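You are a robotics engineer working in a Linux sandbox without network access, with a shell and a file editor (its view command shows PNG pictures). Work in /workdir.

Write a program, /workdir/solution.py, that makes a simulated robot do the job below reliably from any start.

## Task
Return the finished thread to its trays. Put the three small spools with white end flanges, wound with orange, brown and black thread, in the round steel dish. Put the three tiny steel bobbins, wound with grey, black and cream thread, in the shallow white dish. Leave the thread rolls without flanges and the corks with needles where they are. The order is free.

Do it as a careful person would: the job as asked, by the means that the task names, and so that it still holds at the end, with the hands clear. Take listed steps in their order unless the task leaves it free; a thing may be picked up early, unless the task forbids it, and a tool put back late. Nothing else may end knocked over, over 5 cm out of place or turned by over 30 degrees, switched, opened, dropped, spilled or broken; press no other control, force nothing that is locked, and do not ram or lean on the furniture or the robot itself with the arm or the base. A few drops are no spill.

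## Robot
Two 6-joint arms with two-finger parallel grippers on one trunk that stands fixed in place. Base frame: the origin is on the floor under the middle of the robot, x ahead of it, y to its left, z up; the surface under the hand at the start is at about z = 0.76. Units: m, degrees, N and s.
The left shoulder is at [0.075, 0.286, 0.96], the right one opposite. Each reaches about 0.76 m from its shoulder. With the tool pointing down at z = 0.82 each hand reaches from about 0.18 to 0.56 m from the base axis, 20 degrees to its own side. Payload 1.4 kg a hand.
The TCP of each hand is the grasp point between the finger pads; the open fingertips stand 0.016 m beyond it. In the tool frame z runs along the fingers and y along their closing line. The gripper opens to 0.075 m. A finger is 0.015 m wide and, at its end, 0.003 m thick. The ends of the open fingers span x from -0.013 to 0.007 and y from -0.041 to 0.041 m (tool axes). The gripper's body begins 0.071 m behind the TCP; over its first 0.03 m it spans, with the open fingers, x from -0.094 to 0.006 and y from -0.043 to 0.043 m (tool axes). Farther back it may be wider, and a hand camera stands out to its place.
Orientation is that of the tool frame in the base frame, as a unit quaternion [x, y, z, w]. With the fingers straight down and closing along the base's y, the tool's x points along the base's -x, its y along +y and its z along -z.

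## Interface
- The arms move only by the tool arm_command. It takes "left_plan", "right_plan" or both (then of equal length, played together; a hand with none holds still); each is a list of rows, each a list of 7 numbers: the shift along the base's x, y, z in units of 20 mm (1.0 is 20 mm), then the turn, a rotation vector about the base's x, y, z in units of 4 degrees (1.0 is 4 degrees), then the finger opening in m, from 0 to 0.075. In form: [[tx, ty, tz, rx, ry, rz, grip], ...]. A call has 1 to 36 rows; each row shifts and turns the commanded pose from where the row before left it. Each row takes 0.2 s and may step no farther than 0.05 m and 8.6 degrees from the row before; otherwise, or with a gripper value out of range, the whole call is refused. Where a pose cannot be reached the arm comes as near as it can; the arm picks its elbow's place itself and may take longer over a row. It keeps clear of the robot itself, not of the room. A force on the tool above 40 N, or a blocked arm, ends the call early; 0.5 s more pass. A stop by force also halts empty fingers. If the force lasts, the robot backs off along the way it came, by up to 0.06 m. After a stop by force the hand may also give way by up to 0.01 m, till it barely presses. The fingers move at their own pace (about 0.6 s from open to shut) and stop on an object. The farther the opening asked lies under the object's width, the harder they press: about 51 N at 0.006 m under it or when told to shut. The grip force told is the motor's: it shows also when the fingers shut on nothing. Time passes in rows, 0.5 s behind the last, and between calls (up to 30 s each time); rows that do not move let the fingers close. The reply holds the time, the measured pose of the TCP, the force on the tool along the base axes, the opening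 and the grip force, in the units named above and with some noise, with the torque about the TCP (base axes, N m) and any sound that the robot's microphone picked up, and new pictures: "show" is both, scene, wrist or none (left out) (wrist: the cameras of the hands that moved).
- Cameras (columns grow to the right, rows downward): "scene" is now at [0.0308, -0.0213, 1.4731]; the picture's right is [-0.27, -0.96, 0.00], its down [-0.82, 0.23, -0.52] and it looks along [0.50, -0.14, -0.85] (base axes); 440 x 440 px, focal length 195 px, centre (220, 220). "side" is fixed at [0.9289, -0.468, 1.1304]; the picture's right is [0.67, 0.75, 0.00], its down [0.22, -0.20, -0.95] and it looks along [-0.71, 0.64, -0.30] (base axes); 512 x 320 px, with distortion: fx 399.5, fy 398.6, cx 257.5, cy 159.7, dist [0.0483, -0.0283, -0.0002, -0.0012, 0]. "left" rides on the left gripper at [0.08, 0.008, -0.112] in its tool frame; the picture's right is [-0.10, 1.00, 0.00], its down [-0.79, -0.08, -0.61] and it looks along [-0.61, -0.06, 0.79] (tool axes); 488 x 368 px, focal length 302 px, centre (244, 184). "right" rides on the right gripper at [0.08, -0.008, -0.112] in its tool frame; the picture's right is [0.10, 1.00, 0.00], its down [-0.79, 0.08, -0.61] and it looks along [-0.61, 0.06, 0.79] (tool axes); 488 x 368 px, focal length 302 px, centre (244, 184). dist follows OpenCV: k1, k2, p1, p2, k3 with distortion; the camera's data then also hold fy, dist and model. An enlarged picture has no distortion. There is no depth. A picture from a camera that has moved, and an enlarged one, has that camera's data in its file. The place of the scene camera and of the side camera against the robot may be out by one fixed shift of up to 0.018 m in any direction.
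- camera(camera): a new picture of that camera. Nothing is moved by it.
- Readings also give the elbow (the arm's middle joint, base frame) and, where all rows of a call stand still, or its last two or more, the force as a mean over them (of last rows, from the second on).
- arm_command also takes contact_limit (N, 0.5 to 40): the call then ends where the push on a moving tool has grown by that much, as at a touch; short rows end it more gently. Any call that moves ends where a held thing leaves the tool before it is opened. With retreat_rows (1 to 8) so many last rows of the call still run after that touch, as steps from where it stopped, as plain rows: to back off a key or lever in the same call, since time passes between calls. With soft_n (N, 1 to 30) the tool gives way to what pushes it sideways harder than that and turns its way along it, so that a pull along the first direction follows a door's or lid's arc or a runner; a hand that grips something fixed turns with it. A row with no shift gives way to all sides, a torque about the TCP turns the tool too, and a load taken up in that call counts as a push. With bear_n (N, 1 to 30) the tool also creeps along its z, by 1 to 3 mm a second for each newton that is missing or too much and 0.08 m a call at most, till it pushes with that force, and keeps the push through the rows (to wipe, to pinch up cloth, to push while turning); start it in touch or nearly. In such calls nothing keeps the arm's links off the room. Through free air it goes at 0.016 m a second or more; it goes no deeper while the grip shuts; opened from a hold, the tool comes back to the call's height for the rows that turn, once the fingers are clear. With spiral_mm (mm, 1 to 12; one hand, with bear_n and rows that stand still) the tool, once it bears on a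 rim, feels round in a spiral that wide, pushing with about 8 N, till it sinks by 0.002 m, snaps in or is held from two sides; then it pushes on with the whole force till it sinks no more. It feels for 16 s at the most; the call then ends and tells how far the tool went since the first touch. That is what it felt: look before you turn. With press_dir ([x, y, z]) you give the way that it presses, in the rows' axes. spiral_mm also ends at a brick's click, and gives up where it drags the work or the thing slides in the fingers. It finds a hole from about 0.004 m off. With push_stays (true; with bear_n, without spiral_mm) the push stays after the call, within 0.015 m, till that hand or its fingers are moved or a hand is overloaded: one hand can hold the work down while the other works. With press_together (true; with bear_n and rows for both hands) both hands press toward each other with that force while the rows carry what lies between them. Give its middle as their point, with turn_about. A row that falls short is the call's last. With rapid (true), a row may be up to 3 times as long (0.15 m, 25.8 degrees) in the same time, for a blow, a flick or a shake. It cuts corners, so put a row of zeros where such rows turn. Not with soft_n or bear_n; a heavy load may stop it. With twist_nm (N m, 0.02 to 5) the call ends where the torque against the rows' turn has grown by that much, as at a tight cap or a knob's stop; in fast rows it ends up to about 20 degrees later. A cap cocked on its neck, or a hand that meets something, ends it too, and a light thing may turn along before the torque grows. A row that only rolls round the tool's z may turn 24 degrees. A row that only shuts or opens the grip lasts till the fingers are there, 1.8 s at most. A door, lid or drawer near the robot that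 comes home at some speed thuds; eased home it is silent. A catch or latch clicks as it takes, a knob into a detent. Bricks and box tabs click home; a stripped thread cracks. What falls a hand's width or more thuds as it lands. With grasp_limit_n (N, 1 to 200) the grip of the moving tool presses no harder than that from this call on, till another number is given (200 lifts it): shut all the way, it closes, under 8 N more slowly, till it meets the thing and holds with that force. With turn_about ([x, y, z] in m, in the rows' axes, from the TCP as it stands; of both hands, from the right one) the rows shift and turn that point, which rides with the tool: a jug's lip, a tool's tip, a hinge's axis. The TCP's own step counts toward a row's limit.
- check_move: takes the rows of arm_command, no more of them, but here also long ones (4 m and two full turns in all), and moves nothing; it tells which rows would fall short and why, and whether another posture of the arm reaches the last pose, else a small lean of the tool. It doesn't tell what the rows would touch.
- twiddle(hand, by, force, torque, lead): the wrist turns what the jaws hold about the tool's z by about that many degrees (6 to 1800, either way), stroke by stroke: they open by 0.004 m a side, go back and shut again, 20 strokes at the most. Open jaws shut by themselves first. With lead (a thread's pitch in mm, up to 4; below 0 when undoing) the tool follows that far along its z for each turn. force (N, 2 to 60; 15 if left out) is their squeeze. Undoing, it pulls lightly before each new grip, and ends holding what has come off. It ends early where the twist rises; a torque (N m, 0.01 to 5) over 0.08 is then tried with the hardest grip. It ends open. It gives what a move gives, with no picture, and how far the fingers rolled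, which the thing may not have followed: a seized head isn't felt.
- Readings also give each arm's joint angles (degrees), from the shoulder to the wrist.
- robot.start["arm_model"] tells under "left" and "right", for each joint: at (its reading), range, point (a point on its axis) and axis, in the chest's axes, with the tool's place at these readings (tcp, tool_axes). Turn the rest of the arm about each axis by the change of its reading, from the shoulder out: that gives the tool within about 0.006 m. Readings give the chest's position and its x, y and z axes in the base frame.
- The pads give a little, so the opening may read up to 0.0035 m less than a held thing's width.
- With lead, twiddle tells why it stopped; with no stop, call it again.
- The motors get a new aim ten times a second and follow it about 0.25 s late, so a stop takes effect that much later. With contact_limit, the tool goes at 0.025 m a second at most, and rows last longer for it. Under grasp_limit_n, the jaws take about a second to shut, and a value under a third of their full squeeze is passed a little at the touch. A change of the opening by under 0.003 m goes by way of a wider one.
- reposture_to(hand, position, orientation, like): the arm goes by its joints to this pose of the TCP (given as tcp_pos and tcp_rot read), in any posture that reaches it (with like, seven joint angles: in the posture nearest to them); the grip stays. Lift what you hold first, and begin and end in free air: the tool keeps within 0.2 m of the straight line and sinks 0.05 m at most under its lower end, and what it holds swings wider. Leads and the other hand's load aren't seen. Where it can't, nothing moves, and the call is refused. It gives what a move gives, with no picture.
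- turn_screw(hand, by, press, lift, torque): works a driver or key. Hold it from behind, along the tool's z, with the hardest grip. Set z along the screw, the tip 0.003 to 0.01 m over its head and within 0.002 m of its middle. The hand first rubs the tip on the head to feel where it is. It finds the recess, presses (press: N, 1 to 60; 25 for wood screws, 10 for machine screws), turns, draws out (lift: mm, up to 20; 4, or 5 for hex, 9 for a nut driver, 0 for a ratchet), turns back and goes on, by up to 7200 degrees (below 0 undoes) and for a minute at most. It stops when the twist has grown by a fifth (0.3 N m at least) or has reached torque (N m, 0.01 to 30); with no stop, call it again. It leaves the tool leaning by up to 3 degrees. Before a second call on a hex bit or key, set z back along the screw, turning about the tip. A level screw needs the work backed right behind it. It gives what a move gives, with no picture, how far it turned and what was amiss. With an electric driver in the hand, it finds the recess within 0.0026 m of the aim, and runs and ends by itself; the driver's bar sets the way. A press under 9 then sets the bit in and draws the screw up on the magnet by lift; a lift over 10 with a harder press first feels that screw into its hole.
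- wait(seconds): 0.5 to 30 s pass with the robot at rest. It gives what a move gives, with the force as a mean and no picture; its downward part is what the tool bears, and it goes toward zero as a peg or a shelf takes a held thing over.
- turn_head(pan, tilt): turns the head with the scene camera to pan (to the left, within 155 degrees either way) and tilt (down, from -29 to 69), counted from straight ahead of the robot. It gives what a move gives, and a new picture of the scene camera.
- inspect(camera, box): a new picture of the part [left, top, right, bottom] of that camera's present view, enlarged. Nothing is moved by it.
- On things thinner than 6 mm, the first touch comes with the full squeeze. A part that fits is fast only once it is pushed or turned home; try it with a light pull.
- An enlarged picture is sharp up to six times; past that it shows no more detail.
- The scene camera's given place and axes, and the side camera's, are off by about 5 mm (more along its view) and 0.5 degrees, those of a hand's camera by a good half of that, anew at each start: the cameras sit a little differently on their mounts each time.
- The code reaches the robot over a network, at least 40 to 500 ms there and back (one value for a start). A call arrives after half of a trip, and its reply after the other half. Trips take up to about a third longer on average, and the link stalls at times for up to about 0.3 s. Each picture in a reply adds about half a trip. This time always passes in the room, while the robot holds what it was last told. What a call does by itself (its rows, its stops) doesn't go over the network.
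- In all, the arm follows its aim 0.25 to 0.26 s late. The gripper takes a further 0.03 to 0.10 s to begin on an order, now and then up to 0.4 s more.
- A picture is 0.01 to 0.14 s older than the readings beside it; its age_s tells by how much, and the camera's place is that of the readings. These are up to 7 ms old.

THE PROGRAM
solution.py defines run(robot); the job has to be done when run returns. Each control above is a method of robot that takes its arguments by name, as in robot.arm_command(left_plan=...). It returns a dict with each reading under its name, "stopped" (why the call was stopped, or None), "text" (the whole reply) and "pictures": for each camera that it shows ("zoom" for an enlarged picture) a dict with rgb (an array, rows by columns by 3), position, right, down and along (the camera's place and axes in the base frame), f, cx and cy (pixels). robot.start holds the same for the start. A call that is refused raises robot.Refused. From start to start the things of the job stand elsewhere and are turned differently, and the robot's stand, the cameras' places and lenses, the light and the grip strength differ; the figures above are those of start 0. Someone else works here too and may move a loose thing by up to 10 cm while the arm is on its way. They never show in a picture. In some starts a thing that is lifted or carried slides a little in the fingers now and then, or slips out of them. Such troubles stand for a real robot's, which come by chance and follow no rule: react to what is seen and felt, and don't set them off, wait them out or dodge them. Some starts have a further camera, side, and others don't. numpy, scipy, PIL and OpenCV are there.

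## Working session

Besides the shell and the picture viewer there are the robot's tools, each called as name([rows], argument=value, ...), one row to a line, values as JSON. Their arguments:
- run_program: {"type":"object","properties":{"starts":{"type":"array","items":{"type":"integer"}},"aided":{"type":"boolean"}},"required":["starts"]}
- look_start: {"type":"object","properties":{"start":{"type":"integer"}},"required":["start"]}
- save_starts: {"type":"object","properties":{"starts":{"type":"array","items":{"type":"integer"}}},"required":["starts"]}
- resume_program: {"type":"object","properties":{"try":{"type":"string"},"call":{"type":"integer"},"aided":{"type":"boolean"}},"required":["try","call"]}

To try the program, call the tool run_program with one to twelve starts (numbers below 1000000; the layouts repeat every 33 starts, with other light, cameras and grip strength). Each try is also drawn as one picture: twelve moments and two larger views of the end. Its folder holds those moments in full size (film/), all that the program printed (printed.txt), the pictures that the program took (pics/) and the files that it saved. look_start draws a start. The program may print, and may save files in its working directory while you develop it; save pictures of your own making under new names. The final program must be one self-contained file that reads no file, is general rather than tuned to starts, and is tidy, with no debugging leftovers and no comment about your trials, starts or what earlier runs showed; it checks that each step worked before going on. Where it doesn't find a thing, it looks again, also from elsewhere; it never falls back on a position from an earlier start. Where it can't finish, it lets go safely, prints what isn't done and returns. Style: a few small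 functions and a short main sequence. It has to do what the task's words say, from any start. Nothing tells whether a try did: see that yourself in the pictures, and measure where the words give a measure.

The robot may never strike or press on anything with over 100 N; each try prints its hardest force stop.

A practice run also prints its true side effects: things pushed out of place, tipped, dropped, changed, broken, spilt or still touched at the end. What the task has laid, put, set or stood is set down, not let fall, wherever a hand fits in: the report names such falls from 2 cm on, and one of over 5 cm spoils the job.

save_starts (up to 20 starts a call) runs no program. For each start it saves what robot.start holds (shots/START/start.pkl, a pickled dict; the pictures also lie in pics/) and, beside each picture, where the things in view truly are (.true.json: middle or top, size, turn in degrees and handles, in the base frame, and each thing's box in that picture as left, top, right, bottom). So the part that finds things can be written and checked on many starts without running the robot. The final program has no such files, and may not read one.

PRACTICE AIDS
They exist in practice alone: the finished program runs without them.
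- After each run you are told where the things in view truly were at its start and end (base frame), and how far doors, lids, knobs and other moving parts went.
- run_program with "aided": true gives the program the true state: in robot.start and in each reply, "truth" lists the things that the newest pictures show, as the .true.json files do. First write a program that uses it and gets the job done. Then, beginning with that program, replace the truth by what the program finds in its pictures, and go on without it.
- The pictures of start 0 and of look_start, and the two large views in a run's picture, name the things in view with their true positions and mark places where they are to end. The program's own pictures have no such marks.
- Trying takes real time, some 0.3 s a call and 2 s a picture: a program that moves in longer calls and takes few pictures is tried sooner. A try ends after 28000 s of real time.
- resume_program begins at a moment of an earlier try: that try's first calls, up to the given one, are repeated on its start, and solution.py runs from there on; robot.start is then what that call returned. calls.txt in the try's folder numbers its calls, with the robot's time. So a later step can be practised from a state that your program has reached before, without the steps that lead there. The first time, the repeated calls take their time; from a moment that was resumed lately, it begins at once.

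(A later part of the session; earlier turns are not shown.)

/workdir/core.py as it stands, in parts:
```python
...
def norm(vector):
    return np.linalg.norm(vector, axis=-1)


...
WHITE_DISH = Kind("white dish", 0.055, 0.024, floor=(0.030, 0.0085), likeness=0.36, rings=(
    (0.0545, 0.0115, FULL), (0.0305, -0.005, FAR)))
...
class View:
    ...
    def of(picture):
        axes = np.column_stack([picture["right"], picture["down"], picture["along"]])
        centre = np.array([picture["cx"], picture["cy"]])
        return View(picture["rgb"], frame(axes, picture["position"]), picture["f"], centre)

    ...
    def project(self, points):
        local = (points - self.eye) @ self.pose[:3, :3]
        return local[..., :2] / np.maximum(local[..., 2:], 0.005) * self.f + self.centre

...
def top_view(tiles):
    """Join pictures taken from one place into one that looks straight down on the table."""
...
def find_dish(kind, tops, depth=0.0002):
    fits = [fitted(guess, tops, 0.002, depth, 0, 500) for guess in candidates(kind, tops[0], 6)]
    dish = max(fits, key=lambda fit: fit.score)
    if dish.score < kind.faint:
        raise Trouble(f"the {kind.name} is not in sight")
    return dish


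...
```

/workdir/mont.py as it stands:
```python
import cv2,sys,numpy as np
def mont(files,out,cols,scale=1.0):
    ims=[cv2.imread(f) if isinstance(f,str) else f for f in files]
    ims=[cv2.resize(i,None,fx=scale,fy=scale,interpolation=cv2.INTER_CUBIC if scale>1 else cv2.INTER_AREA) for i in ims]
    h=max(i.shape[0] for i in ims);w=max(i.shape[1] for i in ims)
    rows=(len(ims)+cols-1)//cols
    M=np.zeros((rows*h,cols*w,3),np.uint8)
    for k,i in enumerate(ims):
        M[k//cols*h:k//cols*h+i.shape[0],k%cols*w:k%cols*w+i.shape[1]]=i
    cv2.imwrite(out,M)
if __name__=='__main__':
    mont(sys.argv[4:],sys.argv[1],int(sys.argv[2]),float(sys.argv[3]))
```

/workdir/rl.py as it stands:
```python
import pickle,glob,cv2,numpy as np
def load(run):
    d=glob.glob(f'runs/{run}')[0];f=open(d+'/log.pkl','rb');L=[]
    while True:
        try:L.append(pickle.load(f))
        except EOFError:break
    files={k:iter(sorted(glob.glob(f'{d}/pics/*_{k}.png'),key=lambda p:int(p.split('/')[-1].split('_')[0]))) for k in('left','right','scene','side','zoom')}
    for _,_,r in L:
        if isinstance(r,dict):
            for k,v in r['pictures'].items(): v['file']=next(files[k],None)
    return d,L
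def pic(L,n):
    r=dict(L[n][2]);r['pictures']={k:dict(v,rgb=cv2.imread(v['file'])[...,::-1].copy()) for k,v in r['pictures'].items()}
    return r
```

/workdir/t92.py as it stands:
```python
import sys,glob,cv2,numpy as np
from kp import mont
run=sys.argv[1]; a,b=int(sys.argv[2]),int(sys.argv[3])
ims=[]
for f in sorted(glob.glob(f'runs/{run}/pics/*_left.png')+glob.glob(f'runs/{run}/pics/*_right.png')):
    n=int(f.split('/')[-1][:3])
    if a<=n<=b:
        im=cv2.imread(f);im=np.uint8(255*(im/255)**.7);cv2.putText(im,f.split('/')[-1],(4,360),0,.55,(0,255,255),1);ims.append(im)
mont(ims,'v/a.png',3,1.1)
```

View /workdir/v/a.png

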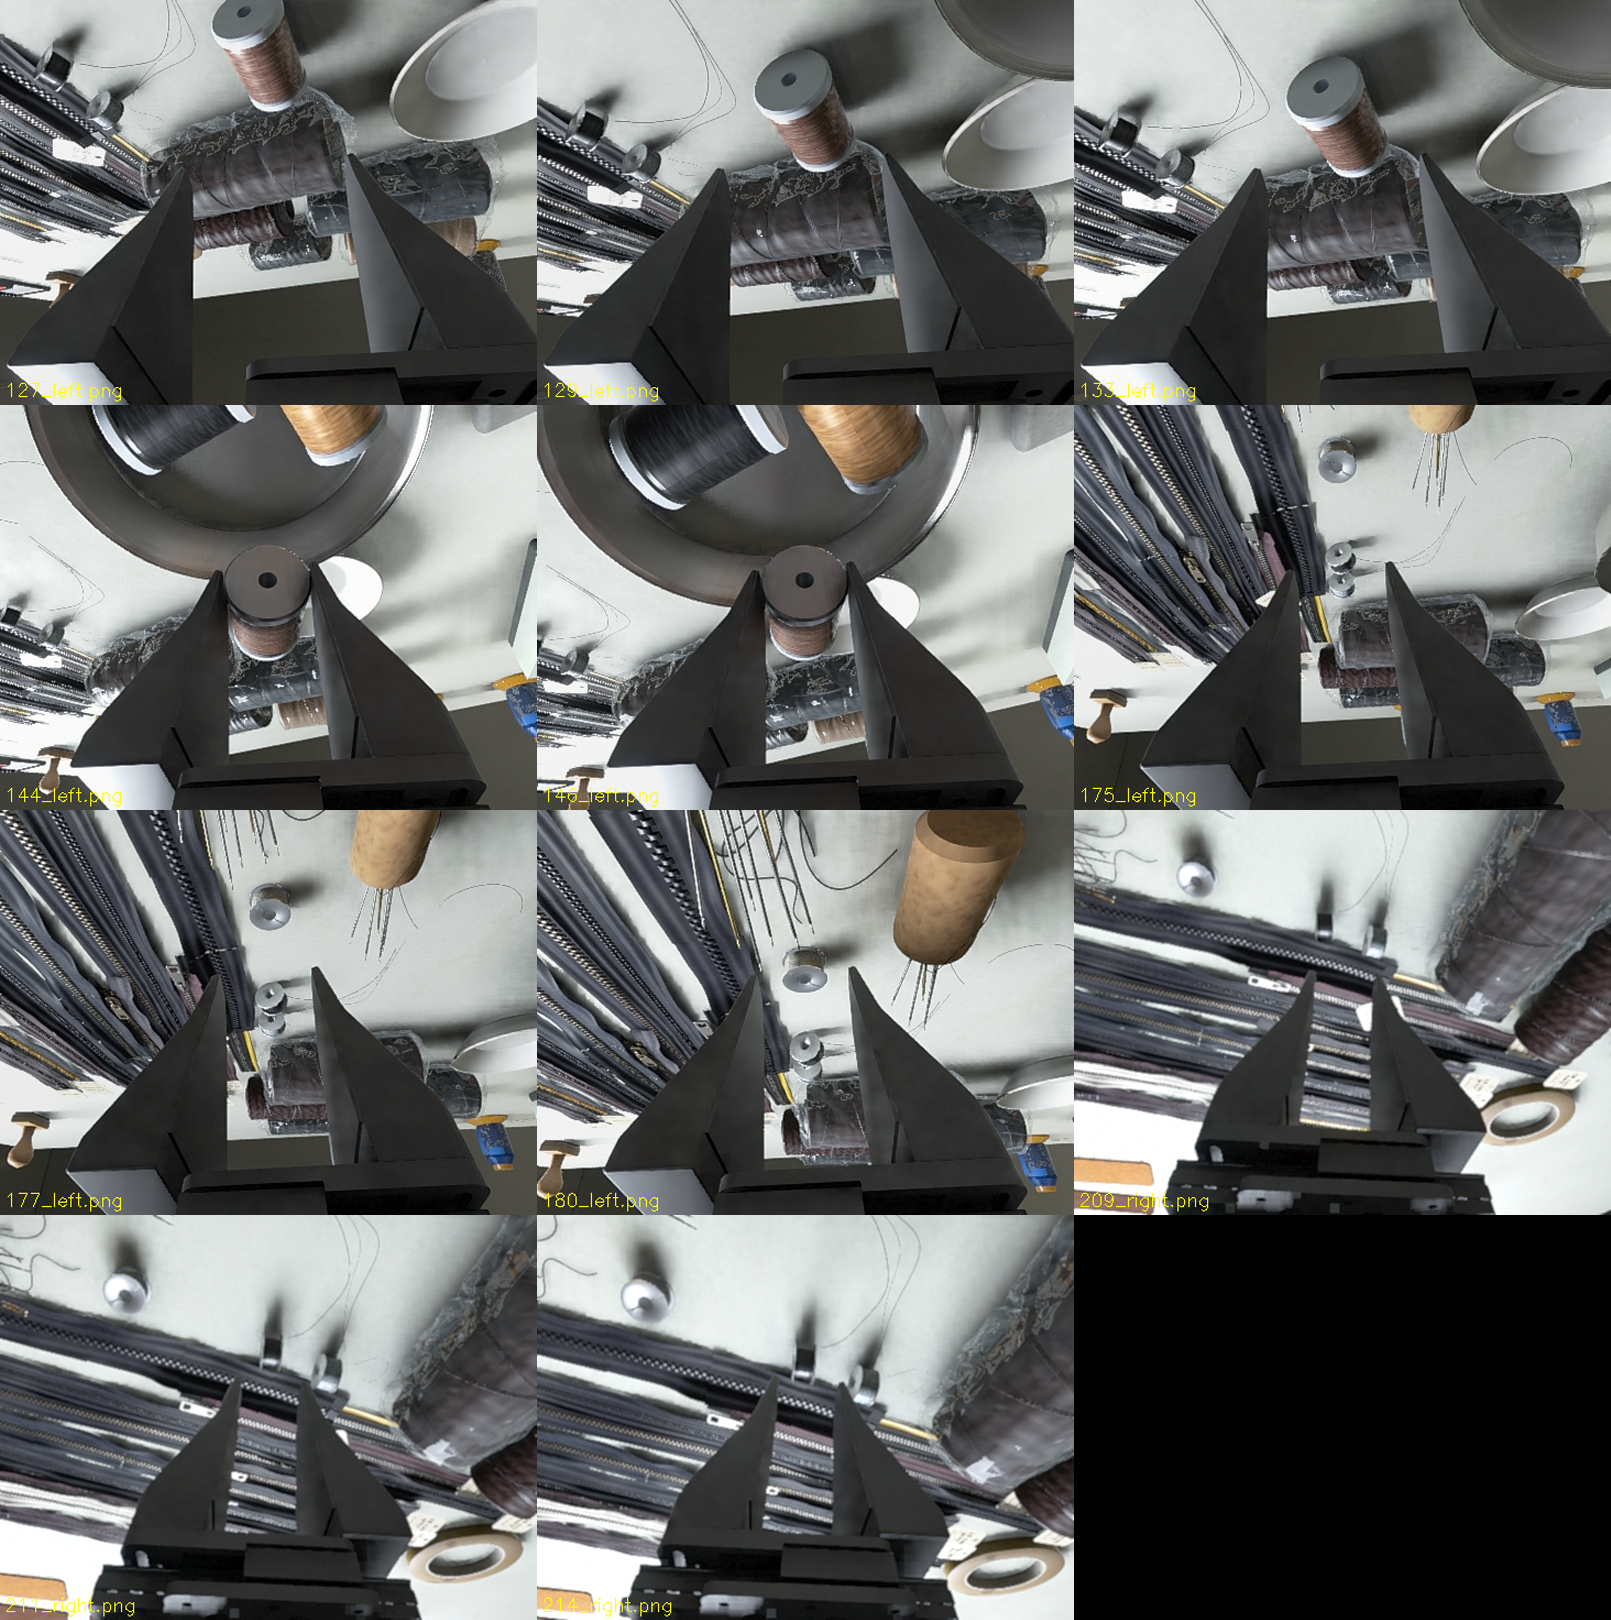

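```bash
cd /workdir && ls runs/045_start863368/pics | grep -v json | grep -vE "zoom|scene" | tr '\n' ' '; python3 t92.py 045_start863368 185 400; cat kp.py; cat replay.py | head -40
```

```text
000_left.png 000_right.png 000_side.png 025_right.png 028_right.png 032_right.png 042_right.png 045_right.png 076_left.png 079_left.png 081_left.png 090_left.png 093_left.png 122_left.png 124_left.png 128_left.png 136_left.png 139_left.png 168_right.png 170_right.png 173_right.png 180_right.png 182_right.png 211_left.png 213_left.png 216_left.png 228_left.png 230_left.png 259_right.png 261_right.png 263_right.png 272_right.png 274_right.png from rl import *
from core import *
import core,sys,time
from mont import mont
np.set_printoptions(precision=1,suppress=True,linewidth=200)
KN={k.name:k for k in (SPOOL,BOBBIN,STEEL_DISH,WHITE_DISH,BARE_TABLE)}
TK={'thread spool':SPOOL,'bobbin':BOBBIN,'bobbin dish':STEEL_DISH,'button dish':WHITE_DISH}
def th(t): return t and Thing(KN[t[0]],*t[1:])
def keeps(d):
    f=open(d+'/keep.pkl','rb')
    while True:
        try:yield pickle.load(f)
        except EOFError:return
def tops_of(k): return [View(cv2.imdecode(t[0],1),*t[1:]) for t in k[2]]
def aims(run):
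    d,L=load(run)
    for k in keeps(d):
        if k[0]=='scene': sc=k;continue
        _,n,side,mount,off,skew,ld,thing=k
        if n>=len(L) or side not in L[n][2]['pictures']: continue
        h=Hand.__new__(Hand);h.side,h.reading,h.mount,h.offset,h.skew,h.load=side,pic(L,n),mount,off,Rotation.from_rotvec(skew),th(ld)
        h.command=lambda *a,**k:None;h.shoulder=np.array([.06,.3 if side=='left' else -.3,.96])
        yield n,sc,h,th(thing)
def view_of(h):
    view=replace(View.of(h.reading['pictures'][h.side]),pose=h.mount)
    view.clear=view.uncovered([*gripper_parts(h.width)[:3],*h.held()],7)
    return view.moved(h.tool)
def draw(v,things,cols=((0,0,255),(0,255,0)),text='',sc=1):
    im=cv2.resize(v.rgb[...,::-1],None,fx=sc,fy=sc,interpolation=cv2.INTER_CUBIC)
    if v.clear is not None: cv2.drawContours(im,[c*sc for c in cv2.findContours(np.uint8(v.clear),cv2.RETR_LIST,cv2.CHAIN_APPROX_SIMPLE)[0]],-1,(255,100,0),1)
    for t,c in zip(things,list(cols)+[cols[-1]]*20):
        for p in v.drawn(t.outline(v.eye))[0]: cv2.circle(im,tuple(int(x) for x in p*sc),1,c,-1)
    cv2.putText(im,text,(4,im.shape[0]-8),0,.55,(0,255,255),1)
    return im
def truth(L,a,b):
    T={}
    for n in range(max(a,0),b+1):
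        for t in L[n][2].get('truth',[]):
            if t['name'] in TK: T[t['name'],tuple(np.round(np.array(t['centre'])/.004))]=t
    o=[]
    for t in T.values():
        y=np.radians(t['yaw']+90);tl=np.radians(t['tilt'])
        o.append(Thing(TK[t['name']],np.array(t['centre']),np.array([np.cos(y)*np.sin(tl),np.sin(y)*np.sin(tl),np.cos(tl)])))
    return o
"""Replays a logged run through its own solution.py and stores what each look saw."""
import sys,os,types,pickle,io
from rl import *
class End(BaseException):pass
class Fake:
    class Refused(Exception):pass
    def __init__(s,L): s.L,s.n=L,0;s.start=pic(L,0)
    def __getattr__(s,name):
        def call(**kw):
            s.n+=1
            if s.n>=len(s.L) or s.L[s.n][0]!=name: raise End
            return pic(s.L,s.n)
        return call
if __name__=='__main__':
    cv2.setNumThreads(1)
    for run in sys.argv[1:]:
        os.chdir('/workdir');d,L=load(run)
        for _,_,r in L:
            for v in r['pictures'].values(): v['file']='/workdir/'+v['file']
        m=types.ModuleType('sol');sys.modules['sol']=m
        src=open(d+'/solution.py').read();src=src[:src.index('# ================================================================ DEV')]
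        exec(src+open('harness.py').read(),m.__dict__)
        os.chdir(d)
        try:m.run(Fake(L))
        except End:print('diverged')
```

View /workdir/v/a.png

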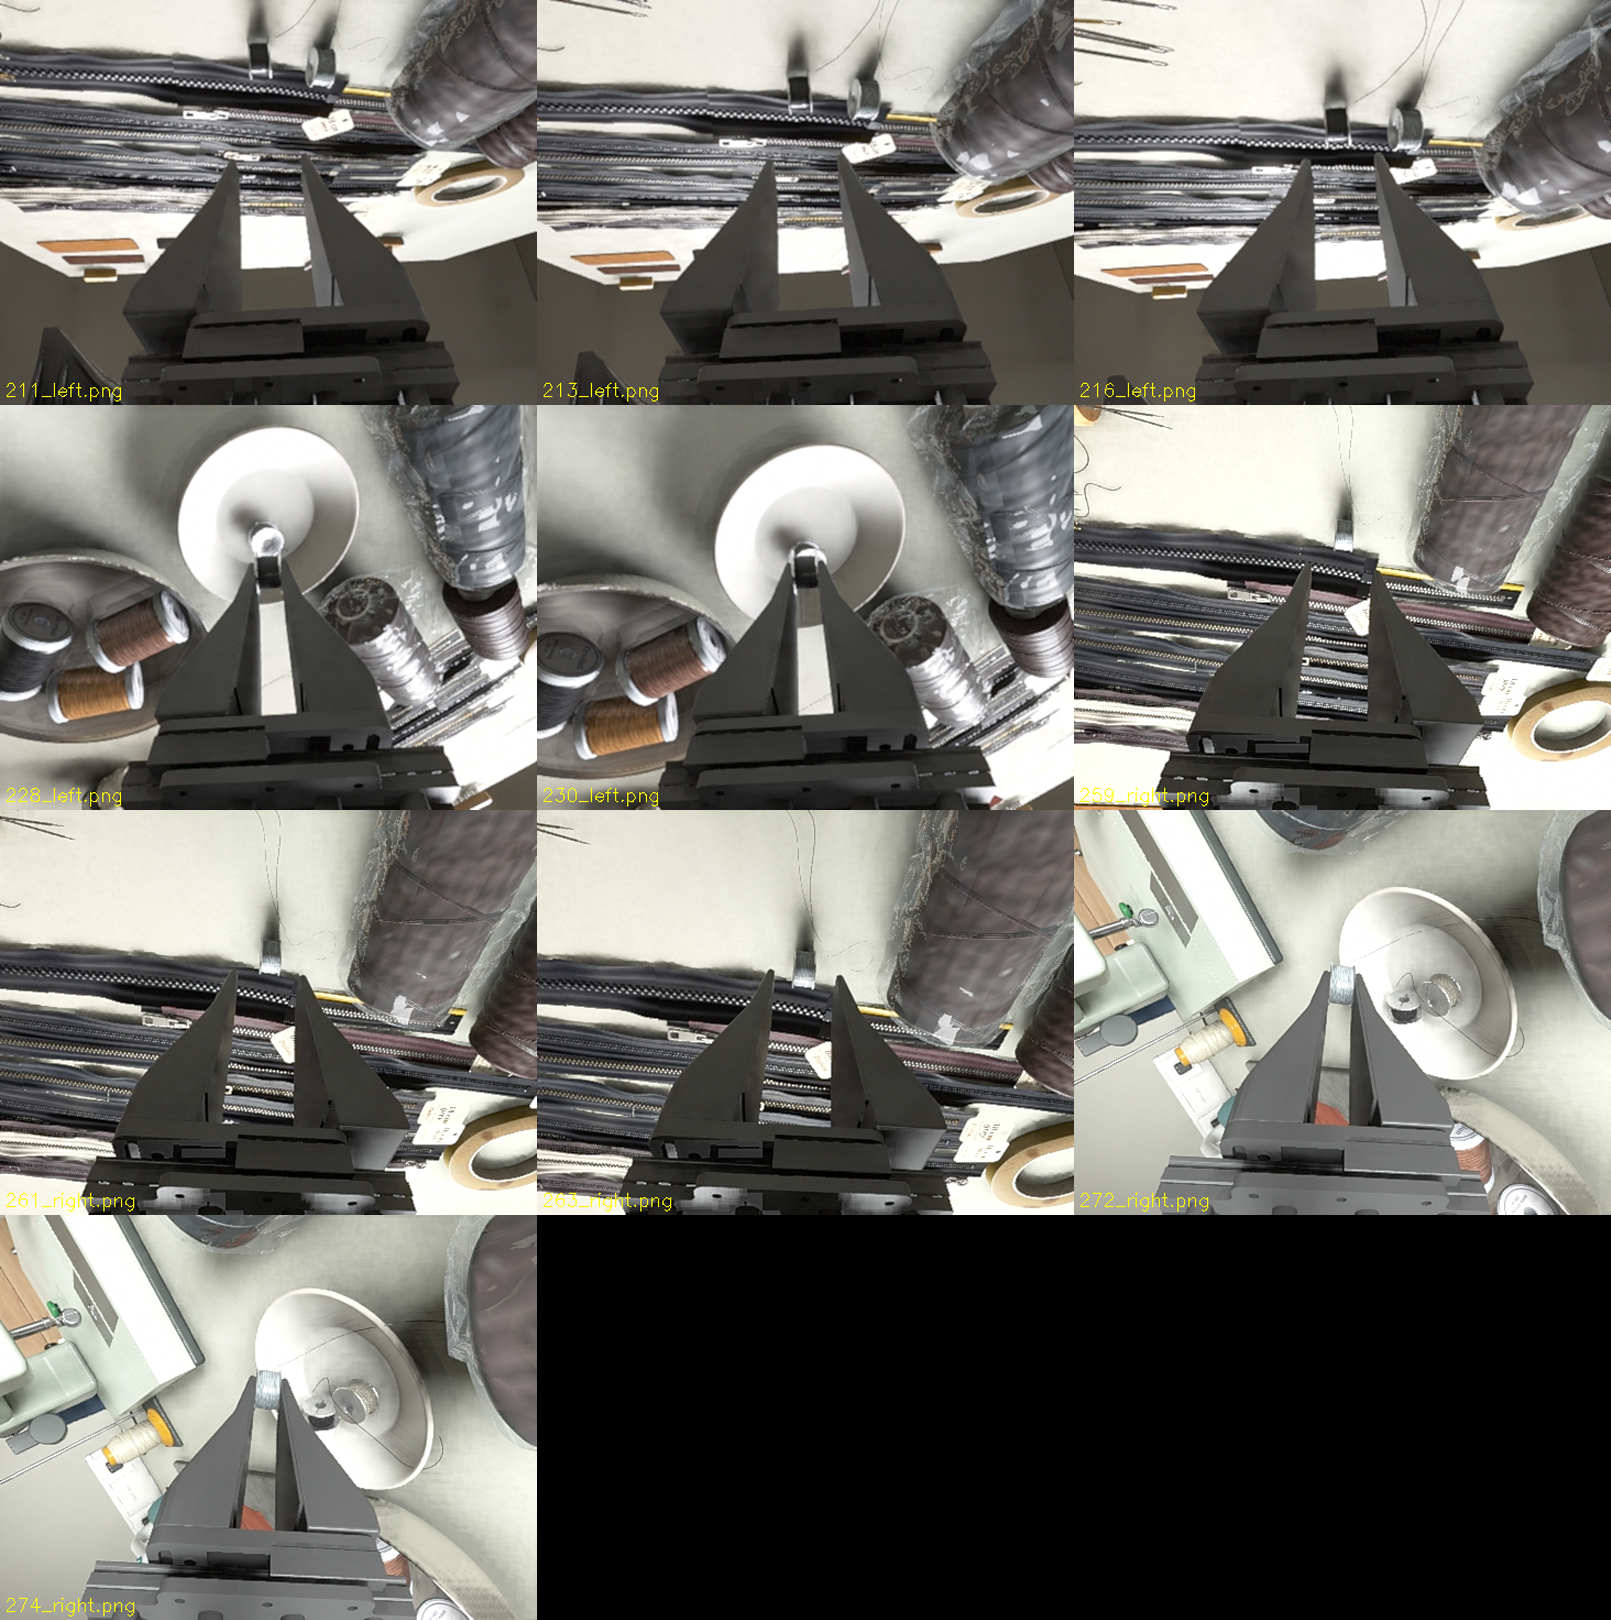

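```bash
cd /workdir && cat > t93.py <<'E'
import glob,re,numpy as np,sys
rows=[]
num=lambda s:np.array([float(x) for x in s.split()])
for f in sorted(glob.glob('runs/*/dev.txt')):
    run=f.split('/')[1]
    if int(run[:3])<int(sys.argv[1]) or run[:3] in ('043',):continue
    dish=None;rel=None;side=None;errs=[]
    for l in open(f):
        if 'SCENE (40, 58)' in l:
            d=num(re.search(r'wh\[(.*?)\]',l)[1])
            if rel is not None and dish is not None: rows.append((np.linalg.norm(d-dish),run,side,rel,cost,d-dish,dish,after))
            dish=d;rel=None
        if 'GRASP' in l: side=l.split()[3]
        if 'RELEASE white' in l: rel=num(re.search(r'dish \[(.*?)\]',l)[1]);cost=float(l.split()[-1]);after=[]
        if rel is not None and ' grip ' in l: after.append(num(re.findall(r'\[(.*?)\]',l)[1]))
np.set_printoptions(precision=0,suppress=True,linewidth=200)
print(len(rows))
for r in sorted(rows,key=lambda r:-r[0])[:28]:
    print('%.1f'%r[0],r[1],r[2],'off',(r[3][:2]-r[6][:2]),r[3][2:],r[4],'d',np.round(r[5][:2],1).tolist(),'err',(r[7][0]-r[3])[:3] if r[7] else '', 'back',(r[7][1]-r[7][0])[:3] if len(r[7])>1 else '')
lean=np.array([abs(r[3][4]) for r in rows]);m=np.array([r[0] for r in rows]);yaw=np.array([abs(r[3][3]) for r in rows])
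for a,b in ((0,10),(10,20),(20,30),(30,38),(38,44),(44,70)):
    s=(lean>=a)&(lean<b);print(a,b,s.sum(),(m[s]>0.7).sum(),(m[s]>2).sum())
E
python3 t93.py 19
```

```text
240
4.3 033_start249788 right off [-5. 18.] [ 36. -65.  43.  -1.] 3.2 d [-3.2, -2.8] err [3. 1. 1.] back [-28. -15.  34.]
3.7 019_start7518 right off [-25.  -7.] [ 34. -72.  37.   7.] 2.0 d [-1.6, -3.3] err [2. 1. 3.] back [-28.  -9.  38.]
3.4 044_start733793 right off [1. 6.] [ 34. 128. -49. -17.] 3.6 d [3.4, 0.5] err [1. 1. 5.] back [-30. -24.  34.]
2.7 021_start249788 right off [ -3. -20.] [ 36. -70.  38.  -0.] 3.4 d [0.0, -2.7] err [ 2.  1. -1.] back [-28. -12.  37.]
2.5 019_start2057 right off [-21. -16.] [ 35. -62.  37.  -2.] 1.9 d [-0.8, -2.4] err [ 2.  2. -2.] back [-27. -14.  40.]
2.2 022_start326554 right off [ -0. -18.] [ 36. -57.  29.  -8.] 1.5 d [-0.6, -2.1] err [ 0.  0. -2.] back [-18. -13.  45.]
2.0 021_start40749 right off [-24.  -7.] [ 34. -77.  35.   9.] 2.1 d [-0.7, -1.9] err [3. 2. 5.] back [-29.  -9.  35.]
1.9 020_start549334 right off [ -3. -26.] [ 35. 144. -40.  -0.] 2.6 d [-0.6, -1.8] err [-1. -0.  0.] back [-17. -24.  39.]
1.8 021_start187396 right off [-25.  -8.] [ 38. -67.  36.  -0.] 2.9 d [-1.4, -1.2] err [-2. -2. -0.] back [-22. -11.  41.]
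1.8 034_start143928 right off [-5. 18.] [ 34. -65.  40.  -5.] 2.4 d [-1.7, -0.7] err [-1.  0. -1.] back [-26. -14.  43.]
1.8 021_start77390 right off [-24. -10.] [ 36. -62.  41.   0.] 3.7 d [-1.2, -1.3] err [ 2. -1.  1.] back [-29. -18.  38.]
1.7 042_start337716 right off [-8. 18.] [ 34. -66.  44.  -1.] 2.8 d [-1.5, -0.9] err [-1.  1.  1.] back [-30. -17.  38.]
1.7 033_start249788 right off [-24. -13.] [ 36. -72.  34.   7.] 1.8 d [-1.1, -1.3] err [1. 1. 2.] back [-26. -11.  40.]
1.6 022_start463244 left off [-10.  19.] [  36. -127.    6.    1.] 0.4 d [-1.2, 1.1] err [ 2. -0.  1.] back [-4.  2. 58.]
1.6 044_start961631 right off [ -5. -18.] [ 36. -68.  39.  -4.] 3.0 d [-0.9, -1.3] err [1. 1. 2.] back [-26. -13.  44.]
1.6 021_start40749 right off [-17. -17.] [ 34. -68.  39.  -0.] 2.3 d [-0.5, -1.5] err [1. 1. 4.] back [-28. -14.  37.]
1.4 021_start114064 right off [-18. -15.] [ 33. -65.  38.   1.] 2.6 d [-0.5, -1.3] err [-1.  1. -2.] back [-25. -15.  42.]
1.3 044_start753486 right off [ -4. -20.] [ 36. -64.  30.  -3.] 2.0 d [-0.2, -1.3] err [ 1. -1. -1.] back [-21. -11.  49.]
1.1 021_start249788 right off [-24.  -9.] [ 35. -71.  33.   8.] 1.9 d [-0.7, -0.9] err [ 0.  0. -4.] back [-24. -11.  41.]
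1.1 021_start77390 right off [  6. -26.] [ 34. 138. -46.  -8.] 3.9 d [0.1, 1.1] err [0. 1. 4.] back [-22. -25.  35.]
1.1 033_start249788 right off [  5. -12.] [ 36. -70.  42.  -4.] 2.6 d [-0.9, -0.6] err [ 4.  3. -1.] back [-32. -14.  32.]
1.1 034_start631966 right off [ 14. -11.] [ 33. 124. -48. -12.] 2.9 d [-0.8, -0.7] err [-0.  0.  0.] back [-29. -20.  36.]
0.9 020_start839014 right off [-17. -19.] [ 34. -46.  36. -17.] 2.2 d [-0.3, -0.8] err [-0. -0.  2.] back [-21. -19.  40.]
0.8 021_start693746 right off [-19. -16.] [ 34. -62.  39.  -3.] 2.3 d [-0.8, 0.2] err [1. 1. 0.] back [-26. -16.  38.]
0.7 044_start376078 right off [ 16. -18.] [ 36. 149. -37.  -0.] 2.2 d [-0.7, -0.1] err [ 0.  2. -2.] back [-15. -23.  48.]
0.7 042_start337716 right off [ -6. -18.] [ 36. -77.  38.   0.] 2.7 d [0.1, -0.7] err [0. 1. 1.] back [-27.  -9.  45.]
0.6 034_start248950 right off [-22. -18.] [ 35. -56.  40. -11.] 2.3 d [-0.4, 0.5] err [-0.  0. -1.] back [-25. -19.  44.]
0.6 022_start463244 right off [-17. -17.] [ 34. 148. -28.  -0.] 1.3 d [-0.5, -0.3] err [-1. -2. -3.] back [-12. -19.  47.]
0 10 84 1 0
10 20 28 0 0
20 30 35 2 1
30 38 45 9 4
38 44 37 11 1
44 70 11 3 1
```

```bash
cd /workdir && grep -v inspect runs/045_start863368/calls.txt | tail -22; grep -n -B3 -A8 "RELEASE white" runs/034_start780197/dev.txt | cut -c1-150 | sed -n 1,32p
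cat > solution.py <<'E'
import numpy as np
from scipy.spatial.transform import Rotation
np.set_printoptions(precision=1,suppress=True,linewidth=200)
def run(robot):
    r=robot.start;p0=np.array(r['right_tcp_pos']);w=r['right_gripper_width']
    R=Rotation.from_quat(r['right_tcp_rot']).as_matrix()
    e=Rotation.from_matrix(R@np.diag([-1,1,-1])).as_euler('ZXY');print(np.degrees(e),w)
    up=Rotation.from_euler('ZXY',e*[1,1,0]).as_matrix()[:,2]
    d=up*.045+[0,0,.011];n=int(np.linalg.norm(d)/.008)+1
    c=np.zeros(3)
    for s in [np.array([0,0,.005])]+[d/n]*n:
        c+=s;r=robot.arm_command(right_plan=[[*(s/.02).tolist(),0,0,0,w]])
        print('cmd',c*1e3,'got',(np.array(r['right_tcp_pos'])-p0)*1e3,r['right_force'],r['right_joint angles'])
E
```

```text
232 573.2 s arm_command
233 574.0 s arm_command
234 578.4 s arm_command
235 581.0 s arm_command
236 583.5 s arm_command
237 588.0 s arm_command
238 595.9 s arm_command
239 598.9 s arm_command
240 601.4 s arm_command
241 602.2 s arm_command
242 605.8 s arm_command
243 606.6 s arm_command
244 610.1 s arm_command
245 613.2 s arm_command
246 615.8 s arm_command
247 617.2 s arm_command
248 621.0 s arm_command
249 623.3 s arm_command
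250 631.1 s arm_command
251 632.5 s arm_command
252 634.6 s turn_head
261 638.2 s turn_head
84-[153 401s]   shift z19 [-1.7  0.8  2.2] F [-6.6, -3.3, 0.5]
85-[154 404s]   shift z19 [ 1.  -0.6 -1.4] F [-6.9, -3.9, 0.9]
86-[155 406s]   grip 0.0 -> 20.0 [455.6 -64.9  18.2 -50.2   0.4   0.2]
87:[155 406s] RELEASE white dish [571.4 100.1  36.1 -67.4  36.9   1.7] cost 3.2
88-[156 411s]   shift z81 [-1.4 -1.5 -2.5] F [0.0, 0.7, -0.4]
89-[159 419s]   fit white dish [-1.8  4.5 12. ] 0.78 0.73
90-[161 424s]   fit white dish [0.5 0.2 0. ] 0.75 0.68
91-[162 428s]   shift z61 [0.6 0.3 4. ] F [-3.7, -3.9, -0.5]
92-[163 431s]   shift z36 [1.1 0.1 3.6] F [-4.9, -3.7, -0.1]
93-[163 431s]   shift z36 [0.  0.  3.6] F [-4.9, -3.7, -0.1]
94-[164 432s]   grip 29.0 -> 29.3 [572.7 100.   39.8 -67.2  36.9   1.2]
95-[166 439s]   grip 0.0 -> 0.0 [545.6  90.   83.9 -66.9  36.3   0.9]
--
107-[196 514s]   shift z25 [1.2 0.3 5.8] F [1.1, 1.3, -0.7]
108-[197 516s]   shift z25 [0.6 1.1 1.1] F [-1.3, 0.5, -0.1]
109-[198 519s]   grip 0.0 -> 11.0 [ 495.2 -102.2   25.8  -74.1    0.8   -4.5]
110:[198 519s] RELEASE white dish [593.2  86.8  35.2 -29.6  38.3 -18.5] cost 3.2
111-[199 524s]   shift z90 [-1.2 -1.4 -3.5] F [2.1, 1.0, 0.1]
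112-[202 532s]   fit white dish [-1.9  6.8 11.6] 0.74 0.59
113-[204 537s]   fit white dish [-0.  -0.   0.8] 0.73 0.61
114-[204 537s]   shift z60 [-1.4  0.5  1. ] F [0.1, 0.5, 0.7]
115-[205 541s]   shift z35 [0.9 1.4 5.4] F [-3.4, -2.2, 0.5]
116-[205 541s]   shift z35 [0.  0.  5.4] F [-3.4, -2.2, 0.5]
117-[206 543s]   grip 20.0 -> 20.1 [593.9  88.4  40.6 -29.   38.5 -19.3]
118-[208 549s]   grip 0.0 -> 0.2 [578.5  62.9  80.1 -29.5  37.8 -18.6]
--
130-[238 620s]   shift z25 [ 0.4 -0.1  4.4] F [-2.8, -0.8, 0.9]
131-[239 623s]   shift z25 [-0.2 -0.9 -5.9] F [-2.3, -0.3, -0.4]
132-[240 625s]   grip 0.0 -> 11.3 [ 529.5 -108.9   18.2  -86.1   -0.2   10.7]
133:[240 625s] RELEASE white dish [603.2  93.   33.8 -39.   40.2 -17.7] cost 4.5
134-[241 630s]   shift z89 [2.  0.8 2.1] F [5.0, 2.2, -0.7]
135-[244 639s]   fit white dish [-2.2  5.9 13.4] 0.73 0.73
```

resume_program(try="045_start863368", call=247)

```text
start 863368: the program ran to its end; ended at 624 s after 8 calls; force stops 0; side effects: none; picture: runs/046_start863368/film.png
truly, at the start (base frame, m): thread spool middle [0.382, -0.003, 0.777], turned -96.0 degrees; bobbin dish middle [0.455, 0.13, 0.781], turned -90.0 degrees; thread spool middle [0.526, 0.002, 0.777], turned -94.0 degrees; thread spool middle [0.461, -0.003, 0.777], turned -96.0 degrees; bobbin middle [0.527, -0.106, 0.77], turned -86.0 degrees; button dish middle [0.59, 0.11, 0.772], turned -90.0 degrees; bobbin middle [0.491, -0.104, 0.77], turned -75.0 degrees; bobbin middle [0.423, -0.087, 0.766], turned -14.0 degrees; sewing needle middle [0.346, -0.111, 0.787], turned 56.0 degrees; sewing needle middle [0.341, -0.102, 0.785], turned 57.0 degrees; sewing needle middle [0.344, -0.116, 0.781], turned 56.0 degrees; sewing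 needle middle [0.339, -0.121, 0.779], turned 57.0 degrees; printed needle cork middle [0.295, -0.111, 0.775], turned 64.0 degrees; sewing needle middle [0.345, -0.108, 0.78], turned 56.0 degrees; sewing needle middle [0.339, -0.112, 0.774], turned 57.0 degrees; sewing needle middle [0.344, -0.098, 0.777], turned 57.0 degrees
truly, at the end (base frame, m): thread spool middle [0.434, 0.108, 0.791], turned 50.0 degrees; bobbin dish middle [0.455, 0.13, 0.781], turned -90.0 degrees; thread spool middle [0.49, 0.12, 0.791], turned 72.0 degrees; thread spool middle [0.439, 0.158, 0.791], turned -78.0 degrees; bobbin middle [0.613, 0.116, 0.778], turned 110.0 degrees; button dish middle [0.588, 0.106, 0.772], turned -111.0 degrees; bobbin middle [0.583, 0.12, 0.779], turned 142.0 degrees; bobbin middle [0.568, 0.094, 0.774], turned -55.0 degrees; thread end middle [0.563, 0.088, 0.776]; thread end middle [0.602, 0.059, 0.769]; wrapped thread roll middle [0.707, 0.052, 0.789], turned -90.0 degrees; wrapped thread roll middle [0.61, -0.047, 0.79], turned -90.0 degrees; bag lining middle [0.384, 0.416, 0.775], its own corners [[0.277, 0.535, 0.774], [0.282, 0.303, 0.774], [0.475, 0.302, 0.776], [0.47, 0.535, 0.776]], 100% lying open; felt-covered pressing board middle [0.38, 0.42, 0.767], turned -90.0 degrees; waxed thread roll middle [0.685, -0.096, 0.787], turned -90.0 degrees; sewing needle middle [0.409, -0.044, 0.777], turned 43.0 degrees
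truly, parts that move: zip pull turns from 0 (shut) to 165 (open) degrees: -0 at the start, -0 to -0 on the way, -0 at the end; zip slider slides from 0 (shut) to 312 (open) mm: -0 at the start, -0 to -0 on the way, -0 at the end; zip tape turns from 0 (shut) to 100 (open) degrees: 0 at the start, 0 to 0 on the way, 0 at the end; zip tape turns from 0 (shut) to 100 (open) degrees: 0 at the start, 0 to 0 on the way, 0 at the end; zip tape turns from 0 (shut) to 100 (open) degrees: -0 at the start, -0 to -0 on the way, -0 at the end; zip tape turns from 0 (shut) to 100 (open) degrees: 0 at the start, 0 to 0 on the way, 0 at the end; zip tape turns from 0 (shut) to 100 (open) degrees: 0.8 at the start, 0.8 to 0.8 on the way, 0.8 at the end; zip tape turns from 0 (shut) to 100 (open) degrees: -0.5 at the start, -0.5 to -0.5 on the way, -0.5 at the end
[128.5 -51.1 -14.9] 0.0202
cmd [0. 0. 5.] got [-0.7  0.7  0.4] [7.5, 4.8, -3.0] [36.7, 65.1, 0.0, 62.8, 1.4, 73.6, -91.2]
cmd [-3.9 -3.1 10.6] got [-4.9 -4.  -3.2] [7.0, 5.6, -2.4] [36.6, 64.2, 0.0, 64.7, 1.3, 73.5, -91.2]
cmd [-7.8 -6.2 16.2] got [-9.4 -7.3  2.8] [10.7, 7.8, -2.9] [36.6, 62.2, 0.0, 67.1, 1.3, 73.5, -91.2]
cmd [-11.7  -9.3  21.8] got [-12.8  -9.9   8.7] [5.8, 4.9, -1.5] [36.6, 60.5, 0.0, 69.0, 1.0, 73.5, -91.3]
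cmd [-15.7 -12.5  27.4] got [-16.6 -13.3  14.8] [9.2, 6.5, -3.4] [36.6, 58.6, 0.0, 71.3, 0.7, 73.5, -91.3]
cmd [-19.6 -15.6  33. ] got [-20.4 -16.6  20.5] [8.4, 6.1, -2.6] [36.6, 56.8, 0.0, 73.5, 0.3, 73.5, -91.3]
cmd [-23.5 -18.7  38.7] got [-24.8 -19.6  25.9] [4.6, 3.1, -1.4] [36.5, 55.1, 0.0, 75.5, 0.0, 73.5, -91.3]
cmd [-27.4 -21.8  44.3] got [-28.4 -22.6  32.4] [8.7, 6.8, -2.6] [36.5, 53.3, 0.0, 77.3, -0.1, 73.5, -91.3]
```

```bash
cd /workdir && cp core.py solution.py && cat > t94.py <<'E'
import sys,glob,json,cv2,numpy as np
from kp import *
run=sys.argv[1]
fs=sorted(glob.glob(f'runs/{run}/pics/*.png'))
groups=[];g=None
for f in fs:
    if 'zoom' in f:
        j=json.load(open(f[:-4]+'.json'));j['rgb']=cv2.imread(f)[...,::-1].copy();g.append(View.of(j))
    elif 'scene' in f: g=[];groups.append(g)
groups=[g for g in groups if g][::2]
ims=[];d0=None
for i,g in enumerate(groups):
    t=top_view(g);d=find_dish(WHITE_DISH,[t]);d0=d0 or d;print(i,(d.centre-d0.centre)*1e3)
    c=t.project(d0.centre).astype(int)
    if i>=int(sys.argv[2]):ims.append(cv2.resize(t.rgb[max(c[1]-100,0):c[1]+280,c[0]-130:c[0]+130,::-1],None,fx=1.5,fy=1.5,interpolation=cv2.INTER_CUBIC))
mont(ims[:4],'v/a.png',4,1)
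E
python3 t94.py 045_start863368 3
```

```text
0 [0. 0. 0.]
1 [0.2 0.1 0. ]
2 [ 0.1 -0.2 -0. ]
3 [ 0.3 -0.1 -0. ]
4 [-0.1 -0.6  0. ]
5 [-0.3 -0.4  0. ]
6 [-1.7 -3.8 -0. ]
```

View /workdir/v/a.png

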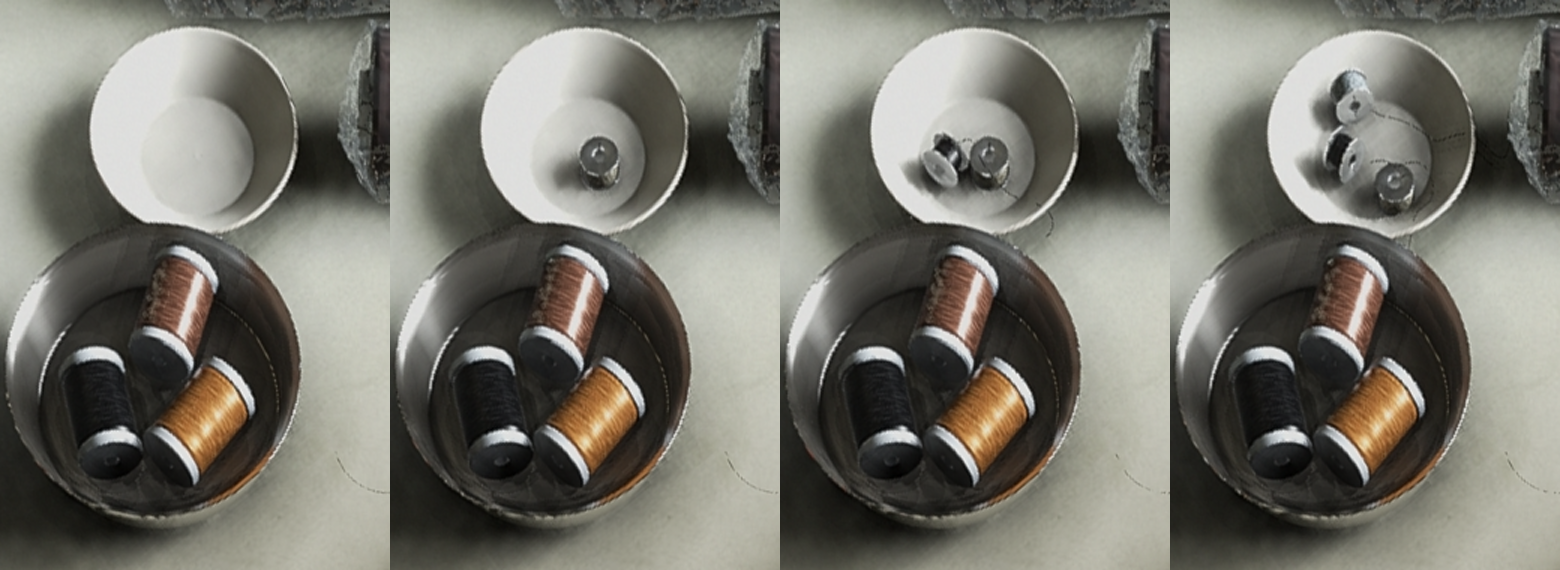

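```bash
cd /workdir && cat > solution.py <<'E'
import numpy as np
def run(robot):
    r=robot.start
    print({k:v for k,v in r.items() if k.startswith('right')})
    r=robot.camera(camera='right')
    print([(t['name'],t['centre'],t.get('yaw')) for t in r['truth'] if t['name'] in('bobbin','button dish')])
    robot.camera(camera='side')
E
```

```text
(no output)
```

resume_program(try="045_start863368", call=246, aided=true)

```text
start 863368: the program ran to its end; ended at 616 s after 2 calls; force stops 0; side effects: bobbin grey is still touched; picture: runs/047_start863368/film.png
truly, at the start (base frame, m): thread spool middle [0.382, -0.003, 0.777], turned -96.0 degrees; bobbin dish middle [0.455, 0.13, 0.781], turned -90.0 degrees; thread spool middle [0.526, 0.002, 0.777], turned -94.0 degrees; thread spool middle [0.461, -0.003, 0.777], turned -96.0 degrees; bobbin middle [0.527, -0.106, 0.77], turned -86.0 degrees; button dish middle [0.59, 0.11, 0.772], turned -90.0 degrees; bobbin middle [0.491, -0.104, 0.77], turned -75.0 degrees; bobbin middle [0.423, -0.087, 0.766], turned -14.0 degrees; sewing needle middle [0.346, -0.111, 0.787], turned 56.0 degrees; sewing needle middle [0.341, -0.102, 0.785], turned 57.0 degrees; sewing needle middle [0.344, -0.116, 0.781], turned 56.0 degrees; sewing needle middle [0.339, -0.121, 0.779], turned 57.0 degrees; printed needle cork middle [0.295, -0.111, 0.775], turned 64.0 degrees; sewing needle middle [0.345, -0.108, 0.78], turned 56.0 degrees; sewing needle middle [0.339, -0.112, 0.774], turned 57.0 degrees; sewing needle middle [0.344, -0.098, 0.777], turned 57.0 degrees
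truly, at the end (base frame, m): thread spool middle [0.434, 0.108, 0.791], turned 50.0 degrees; bobbin dish middle [0.455, 0.13, 0.781], turned -90.0 degrees; thread spool middle [0.49, 0.12, 0.791], turned 72.0 degrees; thread spool middle [0.439, 0.158, 0.791], turned -78.0 degrees; bobbin middle [0.611, 0.115, 0.785], turned -115.0 degrees; button dish middle [0.59, 0.109, 0.772], turned -90.0 degrees; bobbin middle [0.58, 0.125, 0.779], turned -121.0 degrees; bobbin middle [0.582, 0.102, 0.774], turned -2.0 degrees; thread end middle [0.57, 0.096, 0.776]; thread end middle [0.603, 0.064, 0.769]; wrapped thread roll middle [0.707, 0.052, 0.789], turned -90.0 degrees; bag lining middle [0.384, 0.416, 0.775], its own corners [[0.277, 0.535, 0.774], [0.282, 0.303, 0.774], [0.475, 0.302, 0.776], [0.47, 0.535, 0.776]], 100% lying open; wrapped thread roll middle [0.61, -0.047, 0.79], turned -90.0 degrees; felt-covered pressing board middle [0.38, 0.42, 0.767], turned -90.0 degrees; wrapped thread roll middle [0.803, 0.058, 0.791], turned -90.0 degrees; waxed thread roll middle [0.685, -0.096, 0.787], turned -90.0 degrees
truly, parts that move: zip pull turns from 0 (shut) to 165 (open) degrees: -0 at the start, -0 to -0 on the way, -0 at the end; zip slider slides from 0 (shut) to 312 (open) mm: -0 at the start, -0 to -0 on the way, -0 at the end; zip tape turns from 0 (shut) to 100 (open) degrees: 0 at the start, 0 to 0 on the way, 0 at the end; zip tape turns from 0 (shut) to 100 (open) degrees: 0 at the start, 0 to 0 on the way, 0 at the end; zip tape turns from 0 (shut) to 100 (open) degrees: -0 at the start, -0 to -0 on the way, -0 at the end; zip tape turns from 0 (shut) to 100 (open) degrees: 0 at the start, 0 to 0 on the way, 0 at the end; zip tape turns from 0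 (shut) to 100 (open) degrees: 0.8 at the start, 0.8 to 0.8 on the way, 0.8 at the end; zip tape turns from 0 (shut) to 100 (open) degrees: -0.5 at the start, -0.5 to -0.5 on the way, -0.5 at the end
{'right_tcp_pos': [0.6033, 0.1104, 0.8124], 'right_tcp_rot': [0.83, -0.338, 0.08, -0.437], 'right_force': [3.6, 2.3, 0.1], 'right_ft_torque': [-0.02, 0.05, 0.04], 'right_gripper_width': 0.0111, 'right_finger_force': 6.6, 'right_joint angles': [36.7, 65.2, 0.0, 62.8, 1.2, 73.5, -91.2], 'right_elbow': [0.2675, -0.143, 1.072], "right joints allow a turn about the tool's z of": [210.0, -20.0]}
[('bobbin', [0.611, 0.115, 0.785], -115.0), ('button dish', [0.59, 0.109, 0.772], -90.0), ('bobbin', [0.58, 0.125, 0.779], -121.0), ('bobbin', [0.582, 0.102, 0.774], -2.0)]
```

resume_program(try="045_start863368", call=247, aided=true)

```text
start 863368: the program ran to its end; ended at 618 s after 2 calls; force stops 0; side effects: bobbin grey is still touched; picture: runs/048_start863368/film.png
truly, at the start (base frame, m): thread spool middle [0.382, -0.003, 0.777], turned -96.0 degrees; bobbin dish middle [0.455, 0.13, 0.781], turned -90.0 degrees; thread spool middle [0.526, 0.002, 0.777], turned -94.0 degrees; thread spool middle [0.461, -0.003, 0.777], turned -96.0 degrees; bobbin middle [0.527, -0.106, 0.77], turned -86.0 degrees; button dish middle [0.59, 0.11, 0.772], turned -90.0 degrees; bobbin middle [0.491, -0.104, 0.77], turned -75.0 degrees; bobbin middle [0.423, -0.087, 0.766], turned -14.0 degrees; sewing needle middle [0.346, -0.111, 0.787], turned 56.0 degrees; sewing needle middle [0.341, -0.102, 0.785], turned 57.0 degrees; sewing needle middle [0.344, -0.116, 0.781], turned 56.0 degrees; sewing needle middle [0.339, -0.121, 0.779], turned 57.0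 degrees; printed needle cork middle [0.295, -0.111, 0.775], turned 64.0 degrees; sewing needle middle [0.345, -0.108, 0.78], turned 56.0 degrees; sewing needle middle [0.339, -0.112, 0.774], turned 57.0 degrees; sewing needle middle [0.344, -0.098, 0.777], turned 57.0 degrees
truly, at the end (base frame, m): thread spool middle [0.434, 0.108, 0.791], turned 50.0 degrees; bobbin dish middle [0.455, 0.13, 0.781], turned -90.0 degrees; thread spool middle [0.49, 0.12, 0.791], turned 72.0 degrees; thread spool middle [0.439, 0.158, 0.791], turned -78.0 degrees; bobbin middle [0.613, 0.117, 0.778], turned 110.0 degrees; button dish middle [0.588, 0.106, 0.772], turned -111.0 degrees; bobbin middle [0.583, 0.12, 0.779], turned 142.0 degrees; bobbin middle [0.568, 0.094, 0.774], turned -55.0 degrees; thread end middle [0.563, 0.088, 0.776]; thread end middle [0.602, 0.059, 0.769]; wrapped thread roll middle [0.707, 0.052, 0.789], turned -90.0 degrees; bag lining middle [0.384, 0.416, 0.775], its own corners [[0.277, 0.535, 0.774], [0.282, 0.303, 0.774], [0.475, 0.302, 0.776], [0.47, 0.535, 0.776]], 100% lying open; wrapped thread roll middle [0.61, -0.047, 0.79], turned -90.0 degrees; felt-covered pressing board middle [0.38, 0.42, 0.767], turned -90.0 degrees; wrapped thread roll middle [0.803, 0.058, 0.791], turned -90.0 degrees; waxed thread roll middle [0.685, -0.096, 0.787], turned -90.0 degrees
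{'right_tcp_pos': [0.6031, 0.1103, 0.8124], 'right_tcp_rot': [0.83, -0.338, 0.08, -0.436], 'right_force': [0.0, -0.3, 1.4], 'right_mean force': [-0.69, -0.22, 0.62], 'right_ft_torque': [0.01, 0.03, -0.01], 'right_gripper_width': 0.0202, 'right_finger_force': 0.0, 'right_joint angles': [36.7, 65.2, 0.0, 62.8, 1.2, 73.5, -91.2], 'right_elbow': [0.2695, -0.1459, 1.0723], "right joints allow a turn about the tool's z of": [210.0, -20.0]}
[('bobbin', [0.613, 0.117, 0.778], 110.0), ('button dish', [0.588, 0.106, 0.772], -111.0), ('bobbin', [0.583, 0.12, 0.779], 142.0), ('bobbin', [0.568, 0.094, 0.774], -55.0)]
```

```bash
cd /workdir && python3 - <<'E'
import glob,cv2,numpy as np
from mont import mont
ims=[]
for r in ('047','048'):
    f=sorted(glob.glob(f'runs/{r}_start863368/pics/*_right.png'))[-1];print(f)
    ims.append(cv2.resize(cv2.imread(f)[40:300,110:440],None,fx=2.4,fy=2.4,interpolation=cv2.INTER_CUBIC))
mont(ims,'v/a.png',2,1)
E
```

```text
runs/047_start863368/pics/283_right.png
runs/048_start863368/pics/285_right.png
```

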